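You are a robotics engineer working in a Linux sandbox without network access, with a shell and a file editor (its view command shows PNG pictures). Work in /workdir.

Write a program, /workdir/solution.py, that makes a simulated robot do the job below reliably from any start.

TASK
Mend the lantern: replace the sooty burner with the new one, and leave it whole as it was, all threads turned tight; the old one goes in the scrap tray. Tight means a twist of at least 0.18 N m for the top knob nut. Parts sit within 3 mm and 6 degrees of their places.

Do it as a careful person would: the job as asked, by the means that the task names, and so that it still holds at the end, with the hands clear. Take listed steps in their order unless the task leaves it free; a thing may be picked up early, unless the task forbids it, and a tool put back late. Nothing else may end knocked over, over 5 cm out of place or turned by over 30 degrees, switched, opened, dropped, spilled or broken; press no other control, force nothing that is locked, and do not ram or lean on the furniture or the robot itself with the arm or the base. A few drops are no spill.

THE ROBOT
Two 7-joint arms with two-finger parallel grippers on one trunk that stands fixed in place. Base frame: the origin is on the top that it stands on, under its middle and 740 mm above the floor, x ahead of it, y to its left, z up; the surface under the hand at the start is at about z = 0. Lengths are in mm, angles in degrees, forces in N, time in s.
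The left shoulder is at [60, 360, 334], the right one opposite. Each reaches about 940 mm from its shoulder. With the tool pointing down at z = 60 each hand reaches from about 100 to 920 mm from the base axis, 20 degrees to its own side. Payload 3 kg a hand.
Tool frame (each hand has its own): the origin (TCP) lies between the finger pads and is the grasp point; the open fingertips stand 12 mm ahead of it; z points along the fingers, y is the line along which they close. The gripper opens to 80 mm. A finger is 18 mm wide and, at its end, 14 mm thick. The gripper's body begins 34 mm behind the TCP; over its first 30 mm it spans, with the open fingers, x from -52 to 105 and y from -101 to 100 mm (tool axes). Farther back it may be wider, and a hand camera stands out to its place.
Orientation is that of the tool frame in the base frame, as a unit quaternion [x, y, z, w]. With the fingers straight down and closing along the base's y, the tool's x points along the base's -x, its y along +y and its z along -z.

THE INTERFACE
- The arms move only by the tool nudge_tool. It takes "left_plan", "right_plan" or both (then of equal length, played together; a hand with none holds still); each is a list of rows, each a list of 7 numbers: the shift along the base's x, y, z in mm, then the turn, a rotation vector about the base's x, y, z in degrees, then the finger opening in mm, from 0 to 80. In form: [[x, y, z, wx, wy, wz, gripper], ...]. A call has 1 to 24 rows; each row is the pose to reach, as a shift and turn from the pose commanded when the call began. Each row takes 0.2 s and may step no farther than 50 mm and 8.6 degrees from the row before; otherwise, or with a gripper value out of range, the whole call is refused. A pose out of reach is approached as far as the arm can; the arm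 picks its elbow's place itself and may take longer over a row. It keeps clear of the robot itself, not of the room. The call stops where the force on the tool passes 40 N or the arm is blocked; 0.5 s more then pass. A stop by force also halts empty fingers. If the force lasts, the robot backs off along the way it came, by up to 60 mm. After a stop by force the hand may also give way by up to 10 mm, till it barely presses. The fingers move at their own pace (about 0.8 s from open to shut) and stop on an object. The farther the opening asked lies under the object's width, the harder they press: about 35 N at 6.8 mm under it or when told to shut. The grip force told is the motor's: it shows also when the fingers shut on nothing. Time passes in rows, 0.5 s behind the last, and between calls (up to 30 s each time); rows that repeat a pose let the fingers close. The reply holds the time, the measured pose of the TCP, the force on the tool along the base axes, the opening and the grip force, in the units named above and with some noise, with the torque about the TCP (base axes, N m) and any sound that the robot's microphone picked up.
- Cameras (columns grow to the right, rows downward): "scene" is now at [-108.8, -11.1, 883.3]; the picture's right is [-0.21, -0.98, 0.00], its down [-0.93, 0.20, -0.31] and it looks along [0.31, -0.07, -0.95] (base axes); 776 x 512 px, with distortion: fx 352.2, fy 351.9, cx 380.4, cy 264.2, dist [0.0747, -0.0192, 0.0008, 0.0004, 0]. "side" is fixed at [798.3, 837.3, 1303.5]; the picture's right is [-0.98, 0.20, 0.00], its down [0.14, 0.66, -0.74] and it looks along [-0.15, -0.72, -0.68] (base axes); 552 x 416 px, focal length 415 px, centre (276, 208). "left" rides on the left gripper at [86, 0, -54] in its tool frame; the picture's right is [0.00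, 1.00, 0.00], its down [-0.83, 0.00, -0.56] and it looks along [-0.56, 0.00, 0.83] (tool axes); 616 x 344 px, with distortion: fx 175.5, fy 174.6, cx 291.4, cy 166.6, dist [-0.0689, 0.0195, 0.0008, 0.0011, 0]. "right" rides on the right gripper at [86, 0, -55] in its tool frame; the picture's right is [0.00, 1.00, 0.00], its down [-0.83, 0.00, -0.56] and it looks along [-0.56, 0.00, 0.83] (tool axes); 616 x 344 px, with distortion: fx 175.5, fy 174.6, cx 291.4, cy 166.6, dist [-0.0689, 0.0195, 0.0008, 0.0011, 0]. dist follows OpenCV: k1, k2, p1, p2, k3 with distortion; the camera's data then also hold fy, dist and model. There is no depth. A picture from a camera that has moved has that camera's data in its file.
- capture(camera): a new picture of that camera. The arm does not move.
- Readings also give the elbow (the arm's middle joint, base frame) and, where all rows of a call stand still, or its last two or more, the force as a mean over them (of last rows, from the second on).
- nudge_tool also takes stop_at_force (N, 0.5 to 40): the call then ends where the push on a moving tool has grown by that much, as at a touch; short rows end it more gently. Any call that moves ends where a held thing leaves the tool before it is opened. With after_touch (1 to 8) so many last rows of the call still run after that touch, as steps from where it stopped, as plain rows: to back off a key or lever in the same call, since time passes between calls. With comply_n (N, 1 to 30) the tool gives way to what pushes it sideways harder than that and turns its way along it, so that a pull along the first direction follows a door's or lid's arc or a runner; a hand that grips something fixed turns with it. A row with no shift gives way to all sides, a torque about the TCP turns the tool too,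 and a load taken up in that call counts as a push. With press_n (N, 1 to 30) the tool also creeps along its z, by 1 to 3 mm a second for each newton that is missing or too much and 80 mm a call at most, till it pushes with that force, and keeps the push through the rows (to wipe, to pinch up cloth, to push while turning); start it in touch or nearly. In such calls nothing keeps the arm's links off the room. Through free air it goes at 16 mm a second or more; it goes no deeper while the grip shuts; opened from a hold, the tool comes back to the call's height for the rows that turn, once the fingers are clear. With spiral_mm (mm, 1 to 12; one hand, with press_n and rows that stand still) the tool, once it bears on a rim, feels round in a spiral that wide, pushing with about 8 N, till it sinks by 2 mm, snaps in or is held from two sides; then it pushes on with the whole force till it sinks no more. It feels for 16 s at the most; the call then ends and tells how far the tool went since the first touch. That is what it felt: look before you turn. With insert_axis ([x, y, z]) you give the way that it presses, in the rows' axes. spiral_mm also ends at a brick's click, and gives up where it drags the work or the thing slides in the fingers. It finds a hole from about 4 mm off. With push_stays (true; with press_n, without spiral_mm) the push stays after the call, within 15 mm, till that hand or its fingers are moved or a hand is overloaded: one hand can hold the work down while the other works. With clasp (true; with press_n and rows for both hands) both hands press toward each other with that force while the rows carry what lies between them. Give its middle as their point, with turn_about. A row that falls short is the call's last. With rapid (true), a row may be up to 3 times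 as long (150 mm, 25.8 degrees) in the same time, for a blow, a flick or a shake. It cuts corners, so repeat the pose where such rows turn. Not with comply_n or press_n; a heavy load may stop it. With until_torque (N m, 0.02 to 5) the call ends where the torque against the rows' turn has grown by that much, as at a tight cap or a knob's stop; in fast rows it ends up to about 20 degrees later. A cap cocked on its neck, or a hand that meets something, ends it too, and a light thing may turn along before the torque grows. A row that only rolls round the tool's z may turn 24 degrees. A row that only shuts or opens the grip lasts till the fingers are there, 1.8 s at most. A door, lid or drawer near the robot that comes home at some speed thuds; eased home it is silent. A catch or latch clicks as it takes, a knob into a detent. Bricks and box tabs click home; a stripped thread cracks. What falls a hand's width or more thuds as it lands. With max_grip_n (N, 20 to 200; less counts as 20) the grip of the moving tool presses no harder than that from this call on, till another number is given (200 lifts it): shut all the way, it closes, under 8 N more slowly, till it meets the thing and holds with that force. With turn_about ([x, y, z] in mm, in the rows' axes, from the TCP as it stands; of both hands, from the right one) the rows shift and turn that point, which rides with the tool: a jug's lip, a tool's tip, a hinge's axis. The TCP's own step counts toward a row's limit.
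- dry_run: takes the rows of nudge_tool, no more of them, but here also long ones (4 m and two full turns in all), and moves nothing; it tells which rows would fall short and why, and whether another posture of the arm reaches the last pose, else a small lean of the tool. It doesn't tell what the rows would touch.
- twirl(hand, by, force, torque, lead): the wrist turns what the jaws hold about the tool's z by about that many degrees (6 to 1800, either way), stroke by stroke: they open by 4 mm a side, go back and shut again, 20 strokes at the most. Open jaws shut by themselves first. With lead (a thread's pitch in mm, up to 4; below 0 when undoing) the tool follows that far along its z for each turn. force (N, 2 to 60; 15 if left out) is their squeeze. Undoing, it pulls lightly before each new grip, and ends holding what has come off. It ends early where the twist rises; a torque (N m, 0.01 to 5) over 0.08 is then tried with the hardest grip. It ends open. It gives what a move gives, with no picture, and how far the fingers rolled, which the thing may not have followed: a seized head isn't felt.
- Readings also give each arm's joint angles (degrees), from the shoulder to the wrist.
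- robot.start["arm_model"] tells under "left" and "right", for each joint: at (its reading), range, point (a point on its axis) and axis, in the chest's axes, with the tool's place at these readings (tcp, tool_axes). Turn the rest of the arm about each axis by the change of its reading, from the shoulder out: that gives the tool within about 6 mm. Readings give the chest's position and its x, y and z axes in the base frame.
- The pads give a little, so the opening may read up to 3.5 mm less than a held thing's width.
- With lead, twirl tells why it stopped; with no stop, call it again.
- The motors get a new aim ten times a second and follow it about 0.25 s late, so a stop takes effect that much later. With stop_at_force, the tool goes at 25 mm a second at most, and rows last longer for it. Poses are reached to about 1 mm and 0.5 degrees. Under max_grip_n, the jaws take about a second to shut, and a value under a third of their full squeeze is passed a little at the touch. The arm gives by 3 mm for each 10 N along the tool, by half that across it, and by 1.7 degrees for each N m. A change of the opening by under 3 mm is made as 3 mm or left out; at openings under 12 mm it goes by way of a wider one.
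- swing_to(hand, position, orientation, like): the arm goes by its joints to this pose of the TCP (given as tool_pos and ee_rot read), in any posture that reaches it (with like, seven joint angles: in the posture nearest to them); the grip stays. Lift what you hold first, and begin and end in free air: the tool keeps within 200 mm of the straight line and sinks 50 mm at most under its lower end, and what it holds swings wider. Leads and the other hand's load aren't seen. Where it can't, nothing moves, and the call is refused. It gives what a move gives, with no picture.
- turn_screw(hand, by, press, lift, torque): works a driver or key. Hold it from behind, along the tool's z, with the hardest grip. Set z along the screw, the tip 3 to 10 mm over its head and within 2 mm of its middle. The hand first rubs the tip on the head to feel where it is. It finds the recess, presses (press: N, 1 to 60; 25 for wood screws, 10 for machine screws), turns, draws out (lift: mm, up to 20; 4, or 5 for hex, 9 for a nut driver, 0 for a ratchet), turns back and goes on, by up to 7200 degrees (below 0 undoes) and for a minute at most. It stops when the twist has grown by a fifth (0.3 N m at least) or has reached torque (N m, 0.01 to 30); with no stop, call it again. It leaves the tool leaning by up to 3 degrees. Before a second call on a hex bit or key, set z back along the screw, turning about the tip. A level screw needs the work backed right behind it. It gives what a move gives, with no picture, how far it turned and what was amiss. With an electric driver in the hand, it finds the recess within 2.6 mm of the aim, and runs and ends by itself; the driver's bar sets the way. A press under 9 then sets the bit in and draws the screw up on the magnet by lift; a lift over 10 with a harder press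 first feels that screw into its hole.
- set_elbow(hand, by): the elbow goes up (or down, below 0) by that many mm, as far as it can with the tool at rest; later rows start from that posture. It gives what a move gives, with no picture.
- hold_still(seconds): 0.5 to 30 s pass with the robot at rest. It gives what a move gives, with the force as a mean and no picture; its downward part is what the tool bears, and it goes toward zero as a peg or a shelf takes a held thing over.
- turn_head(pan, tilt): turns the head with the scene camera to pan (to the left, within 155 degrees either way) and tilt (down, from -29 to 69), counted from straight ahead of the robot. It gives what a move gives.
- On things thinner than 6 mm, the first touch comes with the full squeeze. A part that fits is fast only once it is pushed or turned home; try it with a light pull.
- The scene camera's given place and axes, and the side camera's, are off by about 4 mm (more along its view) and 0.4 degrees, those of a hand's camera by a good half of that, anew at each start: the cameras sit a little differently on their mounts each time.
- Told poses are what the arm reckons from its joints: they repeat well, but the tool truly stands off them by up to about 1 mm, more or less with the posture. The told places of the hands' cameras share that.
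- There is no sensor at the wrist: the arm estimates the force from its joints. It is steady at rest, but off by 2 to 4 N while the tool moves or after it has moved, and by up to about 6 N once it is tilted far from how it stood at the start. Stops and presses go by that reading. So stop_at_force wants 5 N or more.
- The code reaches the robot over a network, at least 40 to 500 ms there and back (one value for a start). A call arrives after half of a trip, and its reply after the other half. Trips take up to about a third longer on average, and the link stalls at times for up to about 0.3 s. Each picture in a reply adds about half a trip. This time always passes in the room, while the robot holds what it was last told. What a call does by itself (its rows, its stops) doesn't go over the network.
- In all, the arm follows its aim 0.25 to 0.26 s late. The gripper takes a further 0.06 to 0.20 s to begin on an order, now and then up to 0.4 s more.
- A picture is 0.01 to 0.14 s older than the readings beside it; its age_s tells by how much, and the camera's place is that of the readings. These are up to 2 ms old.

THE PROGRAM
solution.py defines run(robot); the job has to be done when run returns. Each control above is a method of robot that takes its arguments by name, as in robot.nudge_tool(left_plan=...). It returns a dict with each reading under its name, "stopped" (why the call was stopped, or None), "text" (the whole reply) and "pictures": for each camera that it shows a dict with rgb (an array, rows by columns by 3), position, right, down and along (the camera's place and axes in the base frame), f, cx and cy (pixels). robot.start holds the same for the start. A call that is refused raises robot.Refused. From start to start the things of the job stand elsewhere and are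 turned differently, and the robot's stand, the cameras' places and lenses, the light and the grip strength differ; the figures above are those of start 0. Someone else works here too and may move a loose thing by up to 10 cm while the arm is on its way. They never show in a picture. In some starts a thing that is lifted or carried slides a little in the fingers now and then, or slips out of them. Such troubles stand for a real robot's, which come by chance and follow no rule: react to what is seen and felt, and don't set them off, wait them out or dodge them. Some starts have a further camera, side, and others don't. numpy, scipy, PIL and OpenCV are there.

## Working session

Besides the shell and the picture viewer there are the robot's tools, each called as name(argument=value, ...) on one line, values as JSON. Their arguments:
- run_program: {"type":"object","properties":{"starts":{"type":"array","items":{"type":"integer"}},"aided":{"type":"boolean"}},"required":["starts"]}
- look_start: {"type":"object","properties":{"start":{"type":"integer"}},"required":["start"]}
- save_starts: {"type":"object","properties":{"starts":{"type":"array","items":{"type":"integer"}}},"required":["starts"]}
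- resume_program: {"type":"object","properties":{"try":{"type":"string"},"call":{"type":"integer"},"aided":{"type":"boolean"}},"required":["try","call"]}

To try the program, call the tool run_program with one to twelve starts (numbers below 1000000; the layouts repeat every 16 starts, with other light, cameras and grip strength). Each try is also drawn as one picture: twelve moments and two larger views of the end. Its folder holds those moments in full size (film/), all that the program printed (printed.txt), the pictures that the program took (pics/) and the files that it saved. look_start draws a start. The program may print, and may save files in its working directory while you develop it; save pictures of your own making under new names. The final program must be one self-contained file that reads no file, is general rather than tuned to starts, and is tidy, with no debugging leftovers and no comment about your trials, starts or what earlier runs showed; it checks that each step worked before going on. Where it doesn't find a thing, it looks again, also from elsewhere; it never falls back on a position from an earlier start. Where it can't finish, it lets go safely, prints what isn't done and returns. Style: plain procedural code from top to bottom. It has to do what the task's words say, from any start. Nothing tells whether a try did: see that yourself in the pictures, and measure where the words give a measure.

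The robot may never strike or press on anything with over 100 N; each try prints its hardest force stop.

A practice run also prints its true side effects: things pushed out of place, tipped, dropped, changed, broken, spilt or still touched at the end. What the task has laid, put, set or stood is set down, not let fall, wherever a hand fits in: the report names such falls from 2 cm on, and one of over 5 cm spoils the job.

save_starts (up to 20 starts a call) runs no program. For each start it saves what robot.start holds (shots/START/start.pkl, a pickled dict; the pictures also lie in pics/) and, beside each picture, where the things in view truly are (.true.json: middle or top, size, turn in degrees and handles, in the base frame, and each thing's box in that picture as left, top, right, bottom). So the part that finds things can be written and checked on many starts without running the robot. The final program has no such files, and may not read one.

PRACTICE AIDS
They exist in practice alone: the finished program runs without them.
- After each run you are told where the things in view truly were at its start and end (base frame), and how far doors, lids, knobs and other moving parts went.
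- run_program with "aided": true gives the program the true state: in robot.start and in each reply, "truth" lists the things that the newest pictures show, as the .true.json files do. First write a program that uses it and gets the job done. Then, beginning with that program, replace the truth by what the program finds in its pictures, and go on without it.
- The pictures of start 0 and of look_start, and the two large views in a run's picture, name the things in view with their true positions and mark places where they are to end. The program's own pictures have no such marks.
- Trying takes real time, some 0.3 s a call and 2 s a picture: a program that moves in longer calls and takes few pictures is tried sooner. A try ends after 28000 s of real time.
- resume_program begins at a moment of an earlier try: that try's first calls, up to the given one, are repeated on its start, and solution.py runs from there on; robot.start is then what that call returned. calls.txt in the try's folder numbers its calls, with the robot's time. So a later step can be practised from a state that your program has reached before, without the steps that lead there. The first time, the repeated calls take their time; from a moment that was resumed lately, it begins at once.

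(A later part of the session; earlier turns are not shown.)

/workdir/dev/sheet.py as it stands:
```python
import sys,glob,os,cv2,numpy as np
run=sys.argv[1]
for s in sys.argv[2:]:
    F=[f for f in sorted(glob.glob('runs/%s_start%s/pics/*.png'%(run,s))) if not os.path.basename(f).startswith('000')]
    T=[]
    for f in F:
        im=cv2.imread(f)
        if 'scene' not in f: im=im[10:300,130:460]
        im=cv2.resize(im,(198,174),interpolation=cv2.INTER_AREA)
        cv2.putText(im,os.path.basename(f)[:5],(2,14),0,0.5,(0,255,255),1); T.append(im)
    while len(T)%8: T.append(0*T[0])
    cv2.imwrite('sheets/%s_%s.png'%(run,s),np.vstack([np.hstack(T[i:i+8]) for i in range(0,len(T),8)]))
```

View /workdir/sheets/042_600.png

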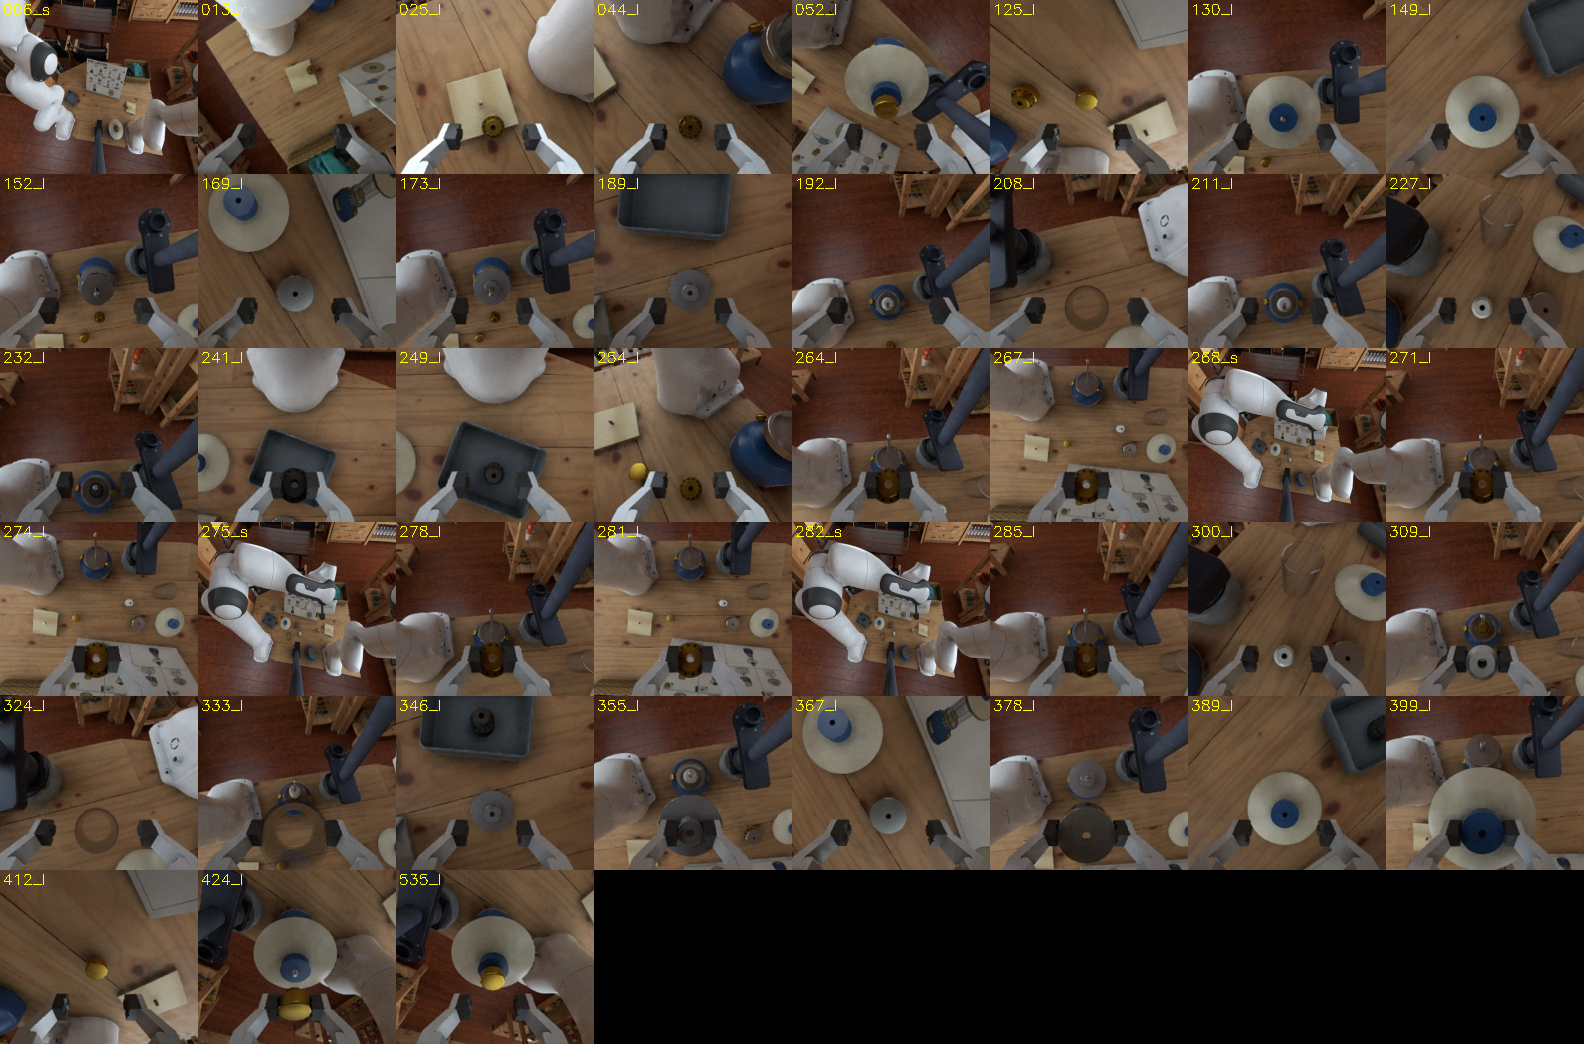

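View /workdir/sheets/042_605.png

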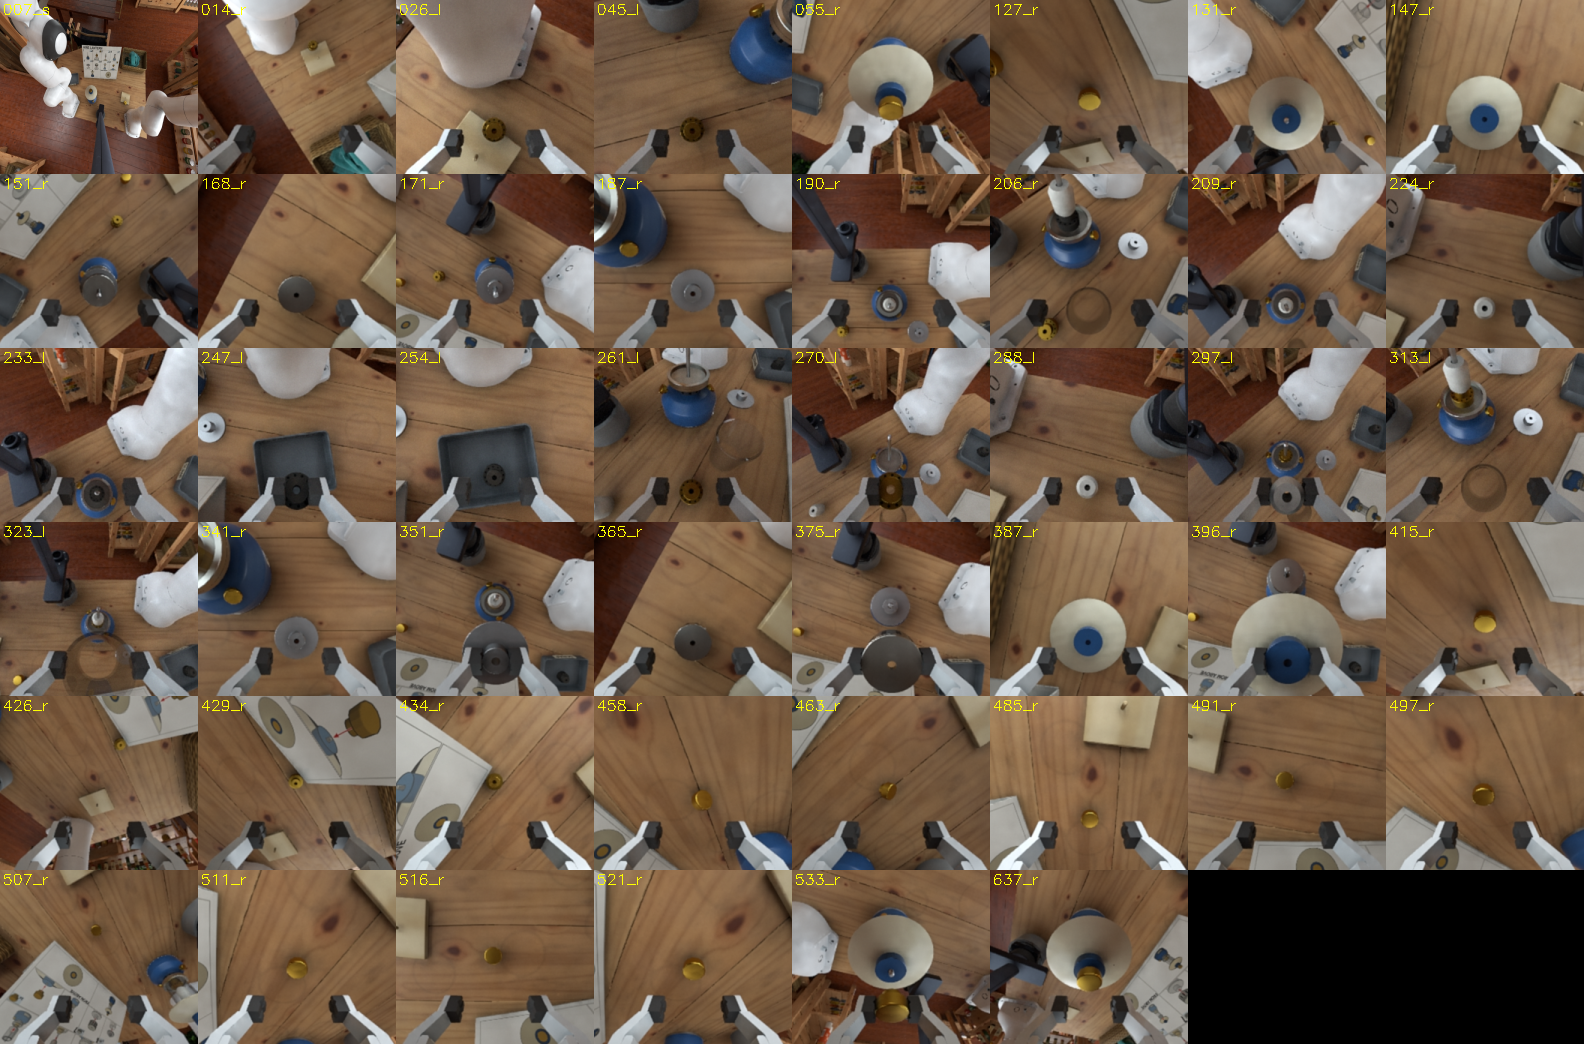

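View /workdir/sheets/042_602.png

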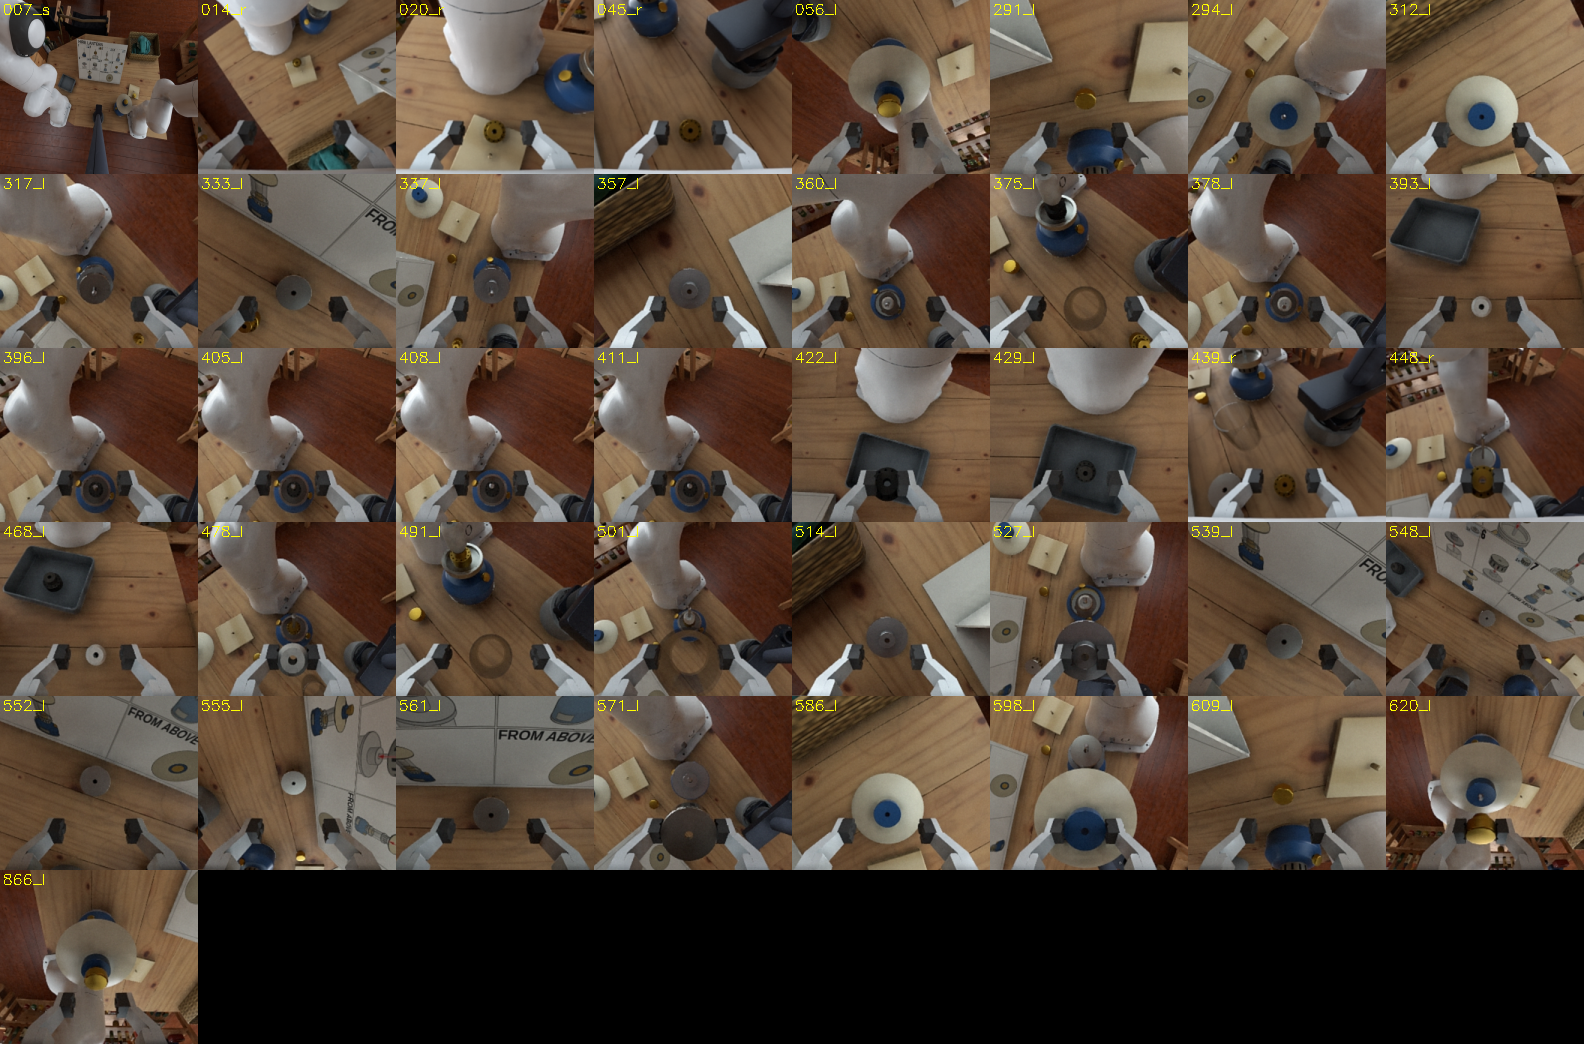

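View /workdir/sheets/042_607.png

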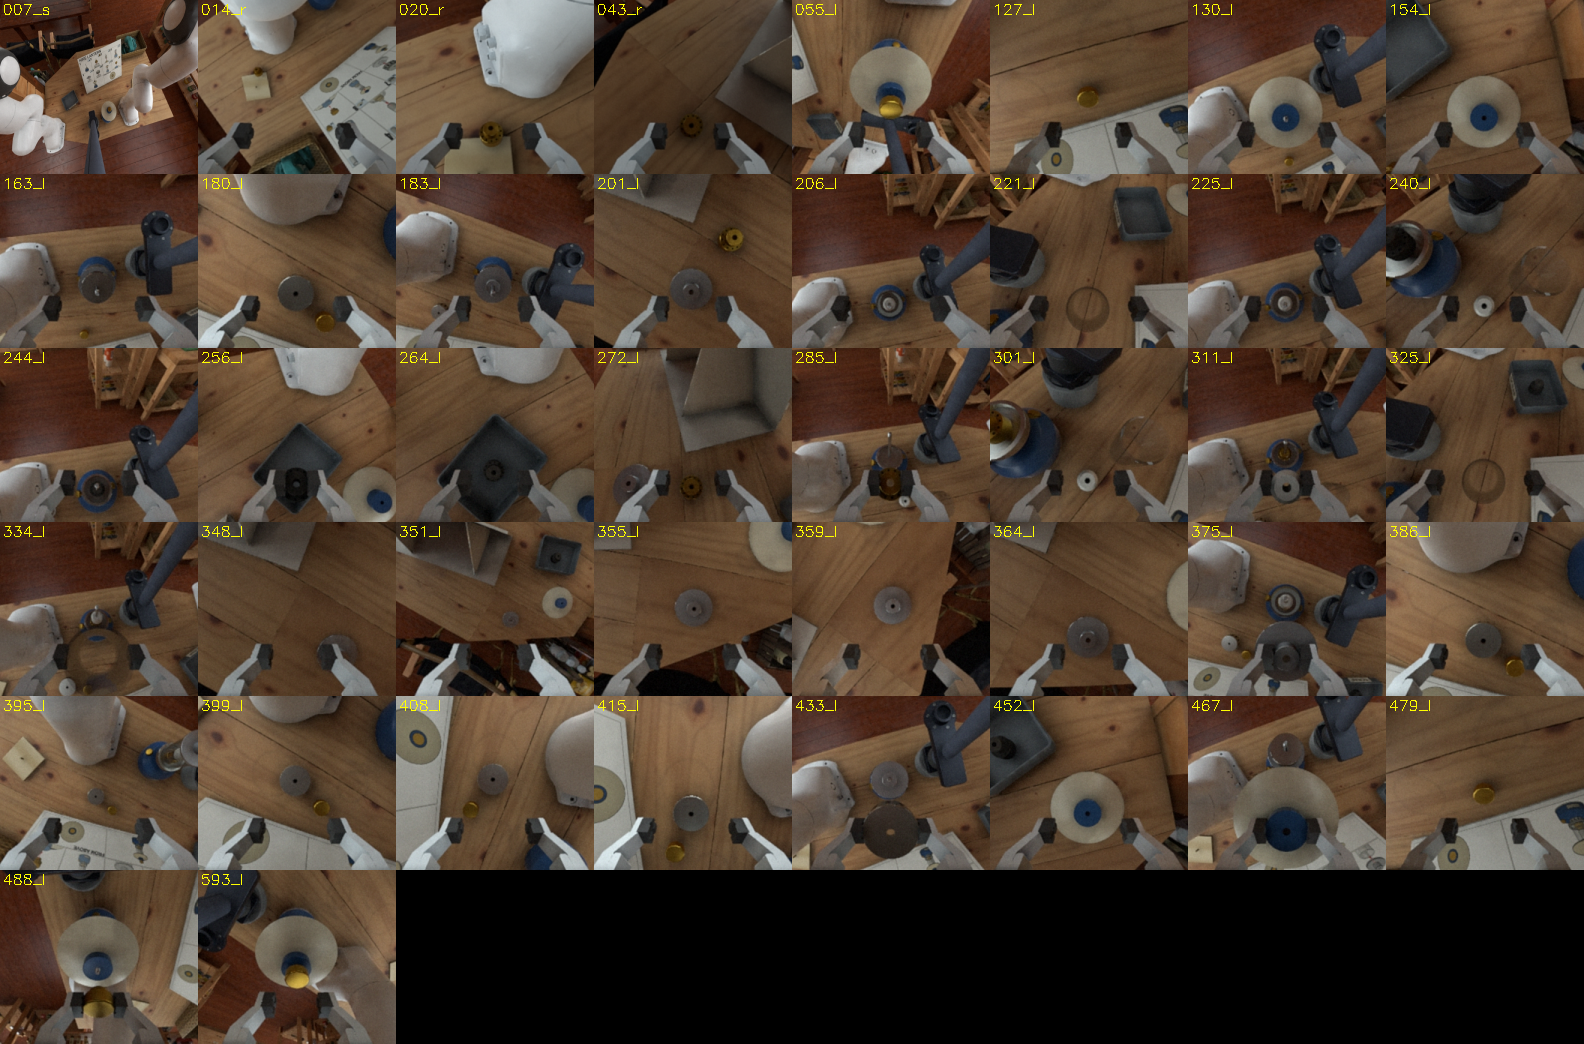

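View /workdir/sheets/042_601.png

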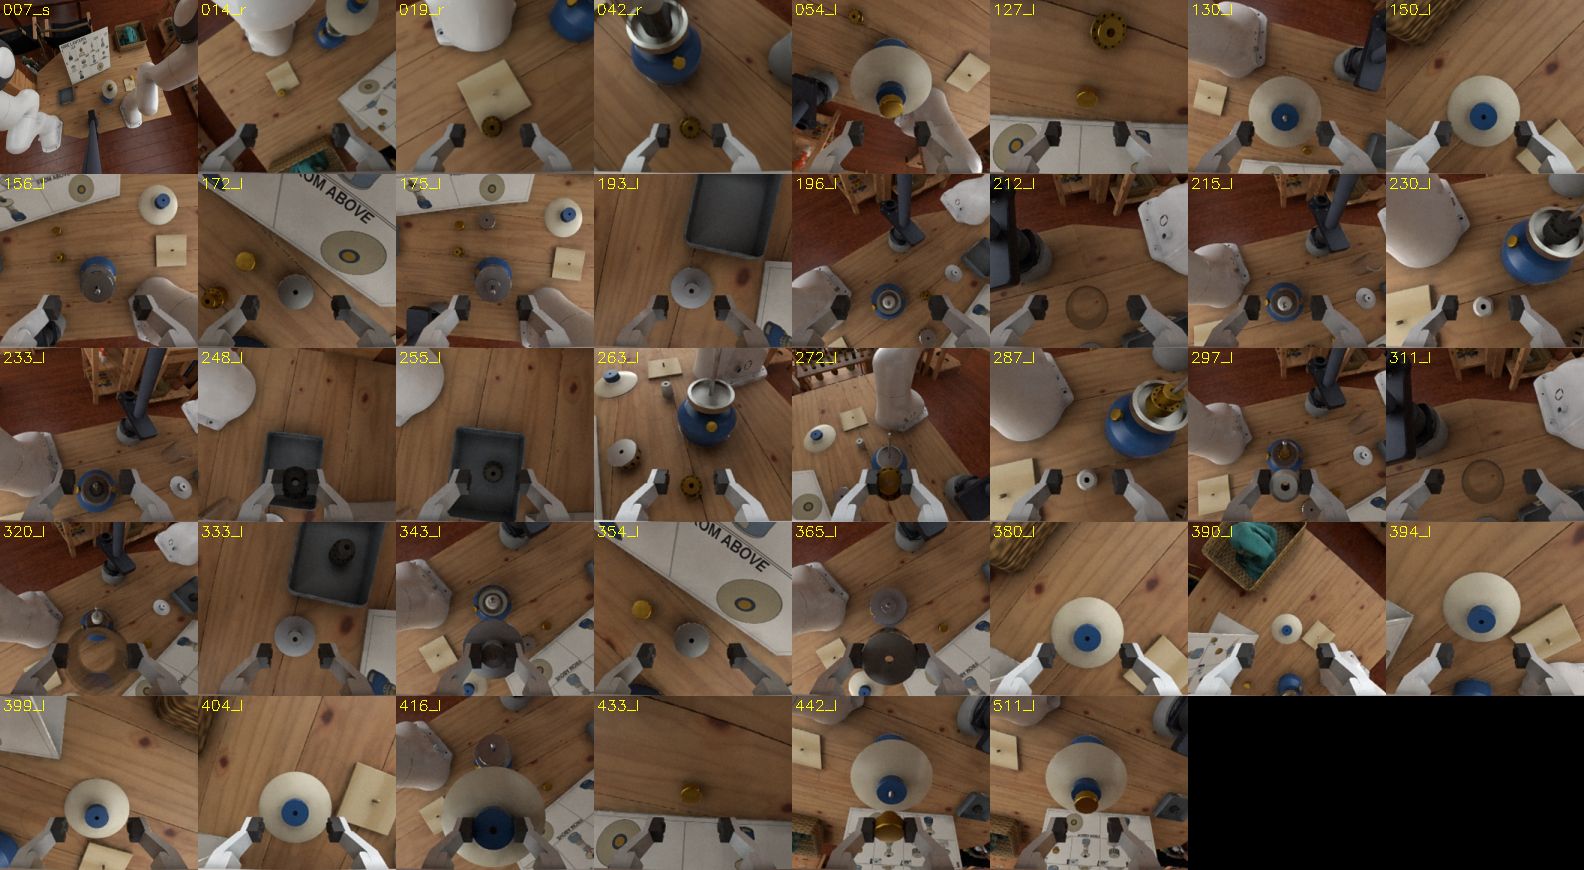

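View /workdir/sheets/042_606.png

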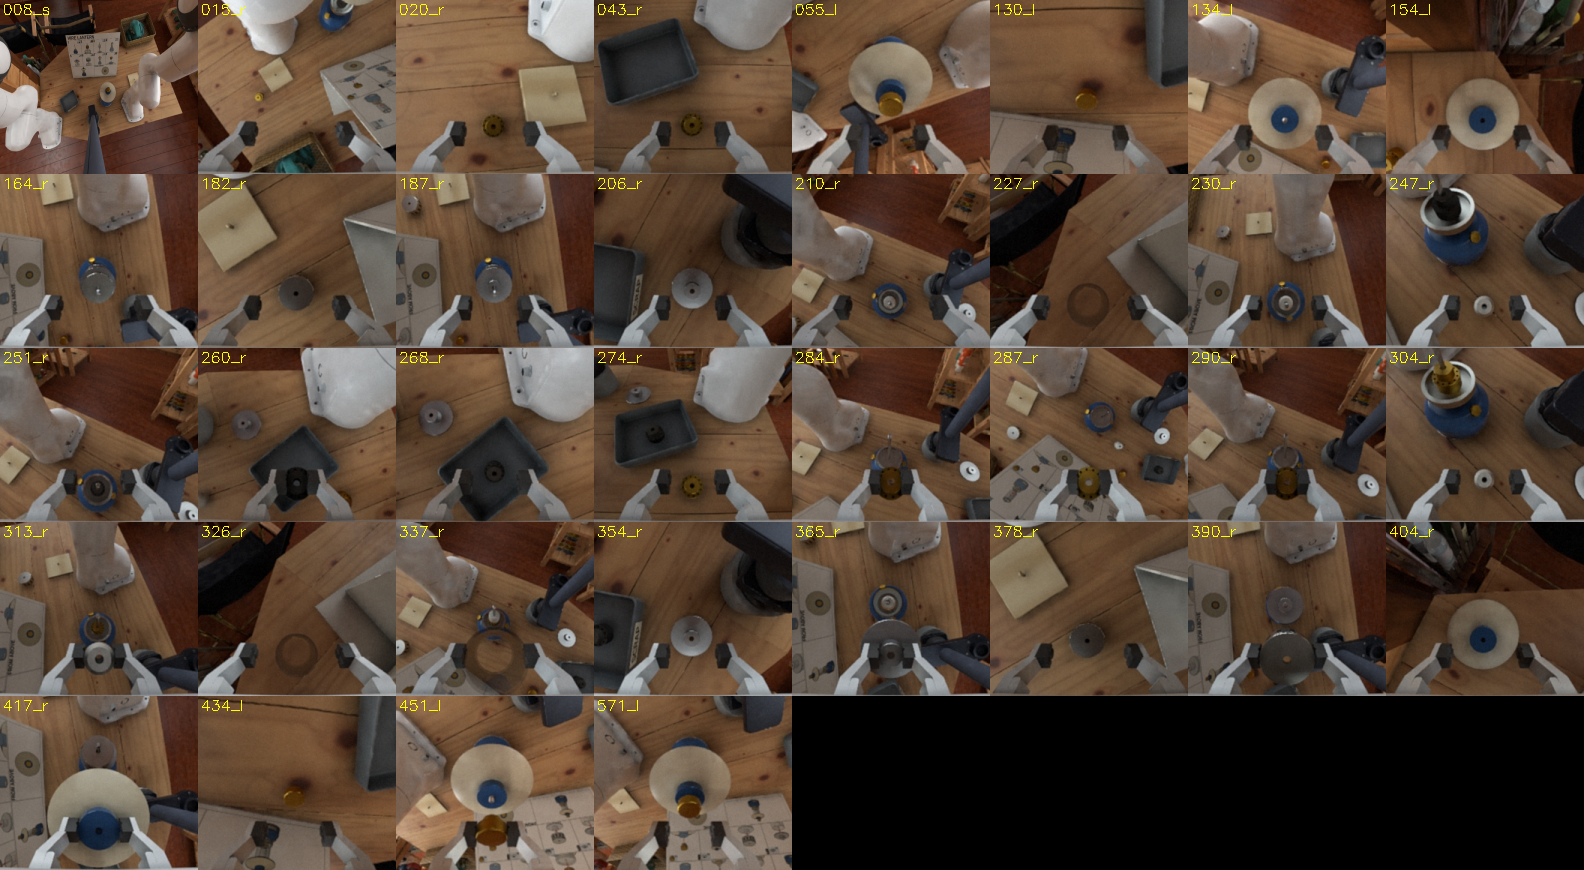

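```bash
cd /workdir; cp solution.py solution_042.py; cp -r src src_v11; cat src/p8_find.py
```

```text
# ---------------------------------------------------------------- finding things

# The scores from which a fit counts: for a loose part at once or for want of a better one, for any other thing,
# for a part on the rod, and for the lantern near its place.
SURE, SUSPECTED, SEEN, ON_ROD, GLIMPSED = 0.5, 0.32, 0.42, 0.26, 0.19
NEAR = 18
PIXEL_CENTRE = 0.9, 0.55  # the told picture coordinates of the first pixel's middle
# Where things are looked for first, how far around, and in which turns.
HAUNTS = {'leaflet': ((390, -40), 300, range(-130, -49, 4)), 'lantern': ((150, -30), 400, [0]),
          'tray': ((220, 250), 400, range(0, 180, 15)), 'stand': ((230, -400), 300, range(0, 90, 15)),
          'burner': ((230, -400), 300, [0])}

# The leans at which a fallen part may rest.  The globe and the mantle are alike at both ends.
LEANS = {'nut': (55, 90, 180), 'shade': (180,), 'chimney': (90, 180), 'shield': (148, 180), 'globe': (90,),
         'mantle': (90,), 'burner': (90, 119, 180), 'sooty burner': (90, 119, 180)}


def note_mounts(world):
    """Note how the hand cameras are told to sit on their tools."""
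    for hand in SIDE:
        picture, (tcp, axes) = world['robot'].start['pictures'][hand], tool(world, hand)
        camera = np.column_stack([picture[key] for key in ('right', 'down', 'along')])
        world['mount'][hand] = (picture['position'] - tcp) @ axes, axes.T @ camera


def blank_arms(world, view):
    for hand in SIDE:
        centres, radii, link = arm_balls(hand, world['joints'][hand][None])
        seen = link < (5 if hand == view['camera'] else 9)
        blank_balls(view, centres[0, seen], radii[seen])


def view_of(world, camera, picture):
    """Prepare a picture for fitting.  The fingers show where a hand camera truly sits."""
    rgb = np.asarray(picture['rgb'])
    view = dict(picture, camera=camera, colour=rgb.astype(np.float32) / np.float32(rgb.mean()), tones=tones(rgb),
                place=np.array(picture['position'], float), free=np.ones(rgb.shape[:2], np.float32),
                axes=np.column_stack([picture[key] for key in ('right', 'down', 'along')]))
    view.update(edge_maps(view['colour']), cx=picture['cx'] - PIXEL_CENTRE[0], cy=picture['cy'] - PIXEL_CENTRE[1])
    if camera not in SIDE:
        view['place'] += world['scene shift'] * (camera == 'scene')
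        blank_arms(world, view)
        return view
    (offset, turn), gap = world['mount'][camera], world['reply'][camera + '_finger_gap']
    view['tool'] = view['axes'] @ turn.T
    view['tcp'] = view['place'] - view['tool'] @ offset
    holding = world['held'] and camera == world['hand']
    if not holding:
        world['mount errors'][camera].append(mount_error(view, gap))
    view['place'] += view['tool'] @ np.median(world['mount errors'][camera], 0)
    blank_gripper(view, gap)
    if holding:
        see_held(world, view)
    return view


def look(world, camera):
    return view_of(world, camera, world['robot'].capture(camera=camera)['pictures'][camera])


def see_held(world, view):
    """Measure where the foot of the held part is, counted from the TCP, and blank the part out.

    The part is most likely where it was gripped, or straight under that place.
    """
    name, part, across = world['held'], PARTS[world['held']], view['tool'][:, 1]
    ahead = np.cross(across, [0, 0, -1])
    foot = view['tcp'] + part['back'] * ahead - [0, 0, part['grip']]
    shifts = grid(np.arange(-5, 5.1, 0.5), np.arange(-1.5, 1.6, 0.5), np.arange(-13, 3.1, 0.5))
    places, shape = foot + shifts @ [ahead, across, [0, 0, 1]], model(view, [(name, 0)], np.array([*foot, 0, 0]))
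    odds = 1 / (1 + shifts ** 2 @ [0.02, 0.04, 0] + np.minimum(0.02 * shifts[:, 2] ** 2, 0.1))
    best = places[(match(view, shape, places, 'sharp') * odds).argmax()]
    seen = match(view, shape, best[None], 'plain')[0] > 0.2
    world['offset'] = best - view['tcp'] if seen else None
    blank_out(view, outline([(name, 0)], np.array([*(best if seen else foot), 0, 0])))


def without_others(world, view, name):
    """The view without the robot and the other things, among which there are some that look like parts."""
    view = dict(view, free=view['free'].copy())
    if name in PARTS:
        blank_arms(world, view)
        blank_balls(view, MAST[MAST[:, 3] < 60, :3], MAST[MAST[:, 3] < 60, 3] + 6)
        for other in set(world['blocks']) & {'lantern', 'leaflet', *PARTS} - {name, 'globe'}:
            if not fallen(world, other):
                pose = np.array([*world['where'][other], *world['stance'][other]])
                blank_out(view, outline(pieces_of(world, other), pose))
    return view


def resting_height(name, lean):
    """The height of the middle of a part's foot, where the part rests on the table at this lean."""
    return -outline([(name, 0)], np.array([0, 0, 0, 0, lean]), 0)[:, 2].min()


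def stances_of(world, name, wide, loose):
    """The heights, turns and leans in which a thing may rest."""
    if name not in PARTS:
        return [(0, turn, 0) for turn in (HAUNTS[name][2] if wide else world['stance'][name][:1])]
    found = [(0, 0, 0), (TRAY_FLOOR, 0, 0)]
    if 'stand' in world['where']:
        found += [(STAND_TOP, 0, 0)] + [(STAND_TOP - 2, world['stance']['stand'][0] + 90 * k, 25) for k in range(4)]
    for lean in LEANS[name] if loose else ():
        found += [(resting_height(name, lean), turn, lean) for turn in range(0, 360, 19 if lean < 180 else 360)]
    return found


def may_rest(world, view, name, places, stance):
    """Whether a thing can rest at the places in this stance."""
    good = np.ones(len(places), bool)
    if name not in PARTS:
        return good
    z, _, lean = stance
    places = places + pose_axes([0, 0, *stance])[:, 2] * PARTS[name]['height'] / 2
    if masked(view, lean):
        good &= sample(view['mask'], project(view, places[:, None] + ring(9, 0, 6))).mean(1) > 0.4
    for place in world['refuted'].get(name, [])[1:]:
        good &= np.linalg.norm(places[:, :2] - place, axis=1) > NEAR
    radius, floor = PARTS[name]['radius'], places * [1, 1, 0] - [0, 0, 99]
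    apart = {key: block_distances(floor, blocks).min(1) for key, blocks in world['blocks'].items() if key != name}
    to_stand, to_tray = (apart.pop(key, np.full(len(places), 99.)) for key in ('stand', 'tray'))
    del apart['room']
    good &= np.min([*apart.values(), block_distances(floor, FEET).min(1)], 0) > radius - 14
    good &= (np.abs(to_tray) > radius - 9) & (places[:, 0] > -20)
    if lean == 25:
        return good & (to_stand > -8) & (to_stand < radius + 8)
    if lean == 0:
        return good & {0: (to_stand > radius - 9) & (to_tray > 0), STAND_TOP: to_stand < 5, TRAY_FLOOR: to_tray < 0}[z]
    return good & (to_stand > 0)


def refined(view, pieces, pose):
    """A leaning part's pose with its turn and lean refined as well, and its score."""
    return settle(view, pieces, pose, [1, 1, 0, 8, 4 * (pose[4] < 45)])


def record_pose(world, name, pose, loose=False):
    """Note the pose of a thing.  A loose part has to be inspected afterward."""
    half = np.array([0, 0, PARTS[name]['height'] / 2 if name in PARTS else 0])
    record(world, name, *(pose[:3] + pose_axes(pose) @ half - half), *pose[3:])
    if loose:
        world['loose'].add(name)


def best_fit(world, view, name, centre, reach, loose=False):
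    """The pose within reach of the centre at which a thing fits a view best, and its score.

    A loose part may lie any way up.
    """
    wide, pieces = reach > 2 * NEAR, pieces_of(world, name)
    free = (0, 0, 0) if name not in PANELS else (0, 1.5 if name == 'leaflet' or not wide else 7, 0)
    view = with_mask(without_others(world, view, name) if wide else view, name)
    pose, score = spot(view, pieces, centre, reach, stances_of(world, name, wide, loose), free,
                       partial(may_rest, world, view, name))
    return refined(view, pieces, pose) if score > 0.2 and 0 < pose[4] < 180 else (pose, score)


def sight(world, view, name, centre, reach, loose=False):
    """Look for a thing in a view, within reach of the centre, and note where it is; gives whether it shows."""
    pose, score = best_fit(world, view, name, centre, reach, loose)
    if score < (GLIMPSED if name == 'lantern' and reach <= NEAR else SURE if loose else SEEN):
        return False
    record_pose(world, name, pose, loose)
    return True


def look_from_above(world, hand, x, y):
    """Bring a hand high over a place and take a picture with it."""
    use(world, hand)
    dx, dy = grid([0, 50, -50, 100], [0, 50, -50]).T
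    visit(world, *spot_visits(x + dx, y + dy, np.hypot(dx, dy) / 30, [(0, SWING_HEIGHT, 25)], HEADINGS[::6]))
    return look(world, hand)


def search(world, name, centre, reach, loose=False):
    """Look for a thing from above with a hand and with the head: around the centre, then all over the table."""
    places, fits = [(max(centre[0], 200), centre[1])] * 2 + [(280, -130), (280, 170), (280, -400), (150, 0)], []
    for k, (x, y) in enumerate(places):
        hand = world['hand'] if world['held'] or k == 0 else 'left' if y > 0 else 'right'
        if k == 1 and not world['held']:
            rest(world, world['hand'])
        for camera in ('scene',) if k == 1 else (hand, 'scene'):
            try:
                view = look(world, camera) if camera == 'scene' else look_from_above(world, hand, x, y)
            except Blocked:
                continue
            fits.append(best_fit(world, view, name, *((centre, reach) if k < 2 else ((x, y), 350)), loose))
            pose, score = max(fits, key=lambda fit: fit[1])
            if score >= (SEEN if not loose else SUSPECTED if k else SURE):
                return record_pose(world, name, pose, loose)
    raise Trouble('the %s is nowhere to be seen' % name)


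def still_there(world, name):
    """Look at a thing with the working hand and note where it is; gives False if it has moved."""
    name = 'lantern' if name in world['stack'] else name
    before, view = world['where'][name], look(world, world['hand'])
    if sight(world, view, name, before, NEAR):
        world['refuted'][name] = []
        return np.linalg.norm(world['where'][name][:2] - before[:2]) < 10
    world['refuted'].setdefault(name, []).append(before[:2])
    if not sight(world, view, name, before, 140):
        search(world, name, before[:2], 200, name in PARTS)
    return False


def close_views(world, name):
    """Two pictures of a part on the table, from near by and from different sides; none if no hand can get there."""
    (x, y, _), top, views = world['where'][name], world['blocks'][name][0, 6], []
    steps = [(0, top + 60, 5), (-30, top + 75, 20), (40, top + 85, 25), (0, top + 125, 10), (0, TRAVEL_HEIGHT, 10)]
    chains = np.vstack([visits(x, y, [step], HEADINGS[::2]) for step in steps])
    costs = (chains[:, 0, 2] - top - 60) / 14 + world['dice'].uniform(0, 2, len(chains))
    use(world, best_hand(world, 60, (chains, costs))[0])
    world['gap'][world['hand']] = 60
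    for _ in range(2):
        try:
            visit(world, chains, costs)
        except Blocked:
            if not views and min(world['doubt'].values()) == 0:
                raise
            break
        views.append(with_mask(look(world, world['hand']), name, close=True))
        costs = costs + 20 * (np.abs(wrapped(chains[:, 0, 3] - here(world)[3])) < 60)
    return views


def shows_bore(views, pose):
    """Whether the middle of a part's foot looks darker than the face around it."""
    points = pose[:3] + np.array([ring(1, 0, 8), ring(6, 0, 8)])
    bore, face = np.mean([sample(view['tones'], project(view, points))[..., 2].mean(1) for view in views], 0)
    return face - bore > 0.25


def inspect(world, name):
    """Find out how a loose part rests, by the pose that fits two close views best."""
    views, pieces, options = close_views(world, name), [(name, 0)], [(0, None)]
    place, possible = world['where'][name][:2], stances_of(world, name, False, True)
    for view in views:
        for lean in {stance[2] for stance in possible}:
            pose = spot(view, pieces, place, 2 * NEAR, [stance for stance in possible if stance[2] == lean],
                        allowed=partial(may_rest, world, view, name))[0]
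            if pose is not None:
                pose = refined(view, pieces, pose)[0] if 0 < lean < 180 else pose
                score = np.mean([settle(other, pieces, pose, [0.3, 0.3, 0, 0, 0])[1] for other in views])
                if name == 'nut' and lean == 180:  # from above, its outline is the same either way up
                    score += 0.08 if shows_bore(views, pose) else -0.08
                options.append((score + 0.02 * (lean == 0), pose))
    score, pose = max(options, key=lambda option: option[0])
    if score < SUSPECTED:
        world['refuted'].setdefault(name, []).extend([place] * 2)
        search(world, name, place, 300, True)
        raise Missed(name)
    record_pose(world, name, pose)
    world['loose'].remove(name)


def note_table(world, views):
    """Note the places in front of the robot that the pictures show to be bare table."""
    places = grid(np.arange(40, 591, 20), np.arange(-400, left_end(world) - 90, 20), [0])
    places = places[(places - [0, left_end(world), 0]) @ [1, 0.63, 0] < 362]  # the far left corner is cut off
    points, bare = places[:, None] + np.vstack([ring(15, 0, 6), ring(38, 0, 14)]), 0
    for view in views:
        pixels = project(view, points)
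        tone, low_high = sample(view['tones'], pixels), np.array(WOOD)
        wood = ((tone > low_high[:, 0]) & (tone < low_high[:, 1])).all(2)
        bare = bare | (wood & (sample(view['free'], pixels) > 0.99))
    world['table'] = places[bare.mean(1) > 0.8, :2]


def survey(world):
    """Find the lantern, the tray, the leaflet, the stand and the new burner, and put the arms at rest."""
    note_mounts(world)
    views = {camera: view_of(world, camera, picture) for camera, picture in world['robot'].start['pictures'].items()}
    missing = [name for name in ('leaflet', 'lantern', 'tray')
               if not sight(world, views['scene'], name, *HAUNTS[name][:2])]
    note_room(world)
    if missing:
        world['blocks']['unknown'] = np.array([[350, 0, 0, 330, 420, 0, 270.]])
    for hand in ('right', 'left'):
        rest(world, hand)
    scene = look(world, 'scene')
    for name in missing:
        if not sight(world, scene, name, *HAUNTS[name][:2]):
            search(world, name, *HAUNTS[name][:2])
    world['blocks'].pop('unknown', None)
    note_room(world)
    close = look_from_above(world, 'right', 280, -400)
    rough = world['where']['leaflet']
    if not missing and sight(world, close, 'leaflet', rough, NEAR):
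        world['scene shift'] = world['where']['leaflet'] - rough
        scene['place'] += world['scene shift']
        for name in ('lantern', 'tray'):
            record(world, name, *(world['where'][name] + world['scene shift']), *world['stance'][name])
    sight(world, close, 'stand', *HAUNTS['stand'][:2])
    if not sight(world, close, 'burner', *HAUNTS['burner'][:2]):
        search(world, 'burner', *HAUNTS['burner'][:2])
    note_table(world, [scene, close])
```

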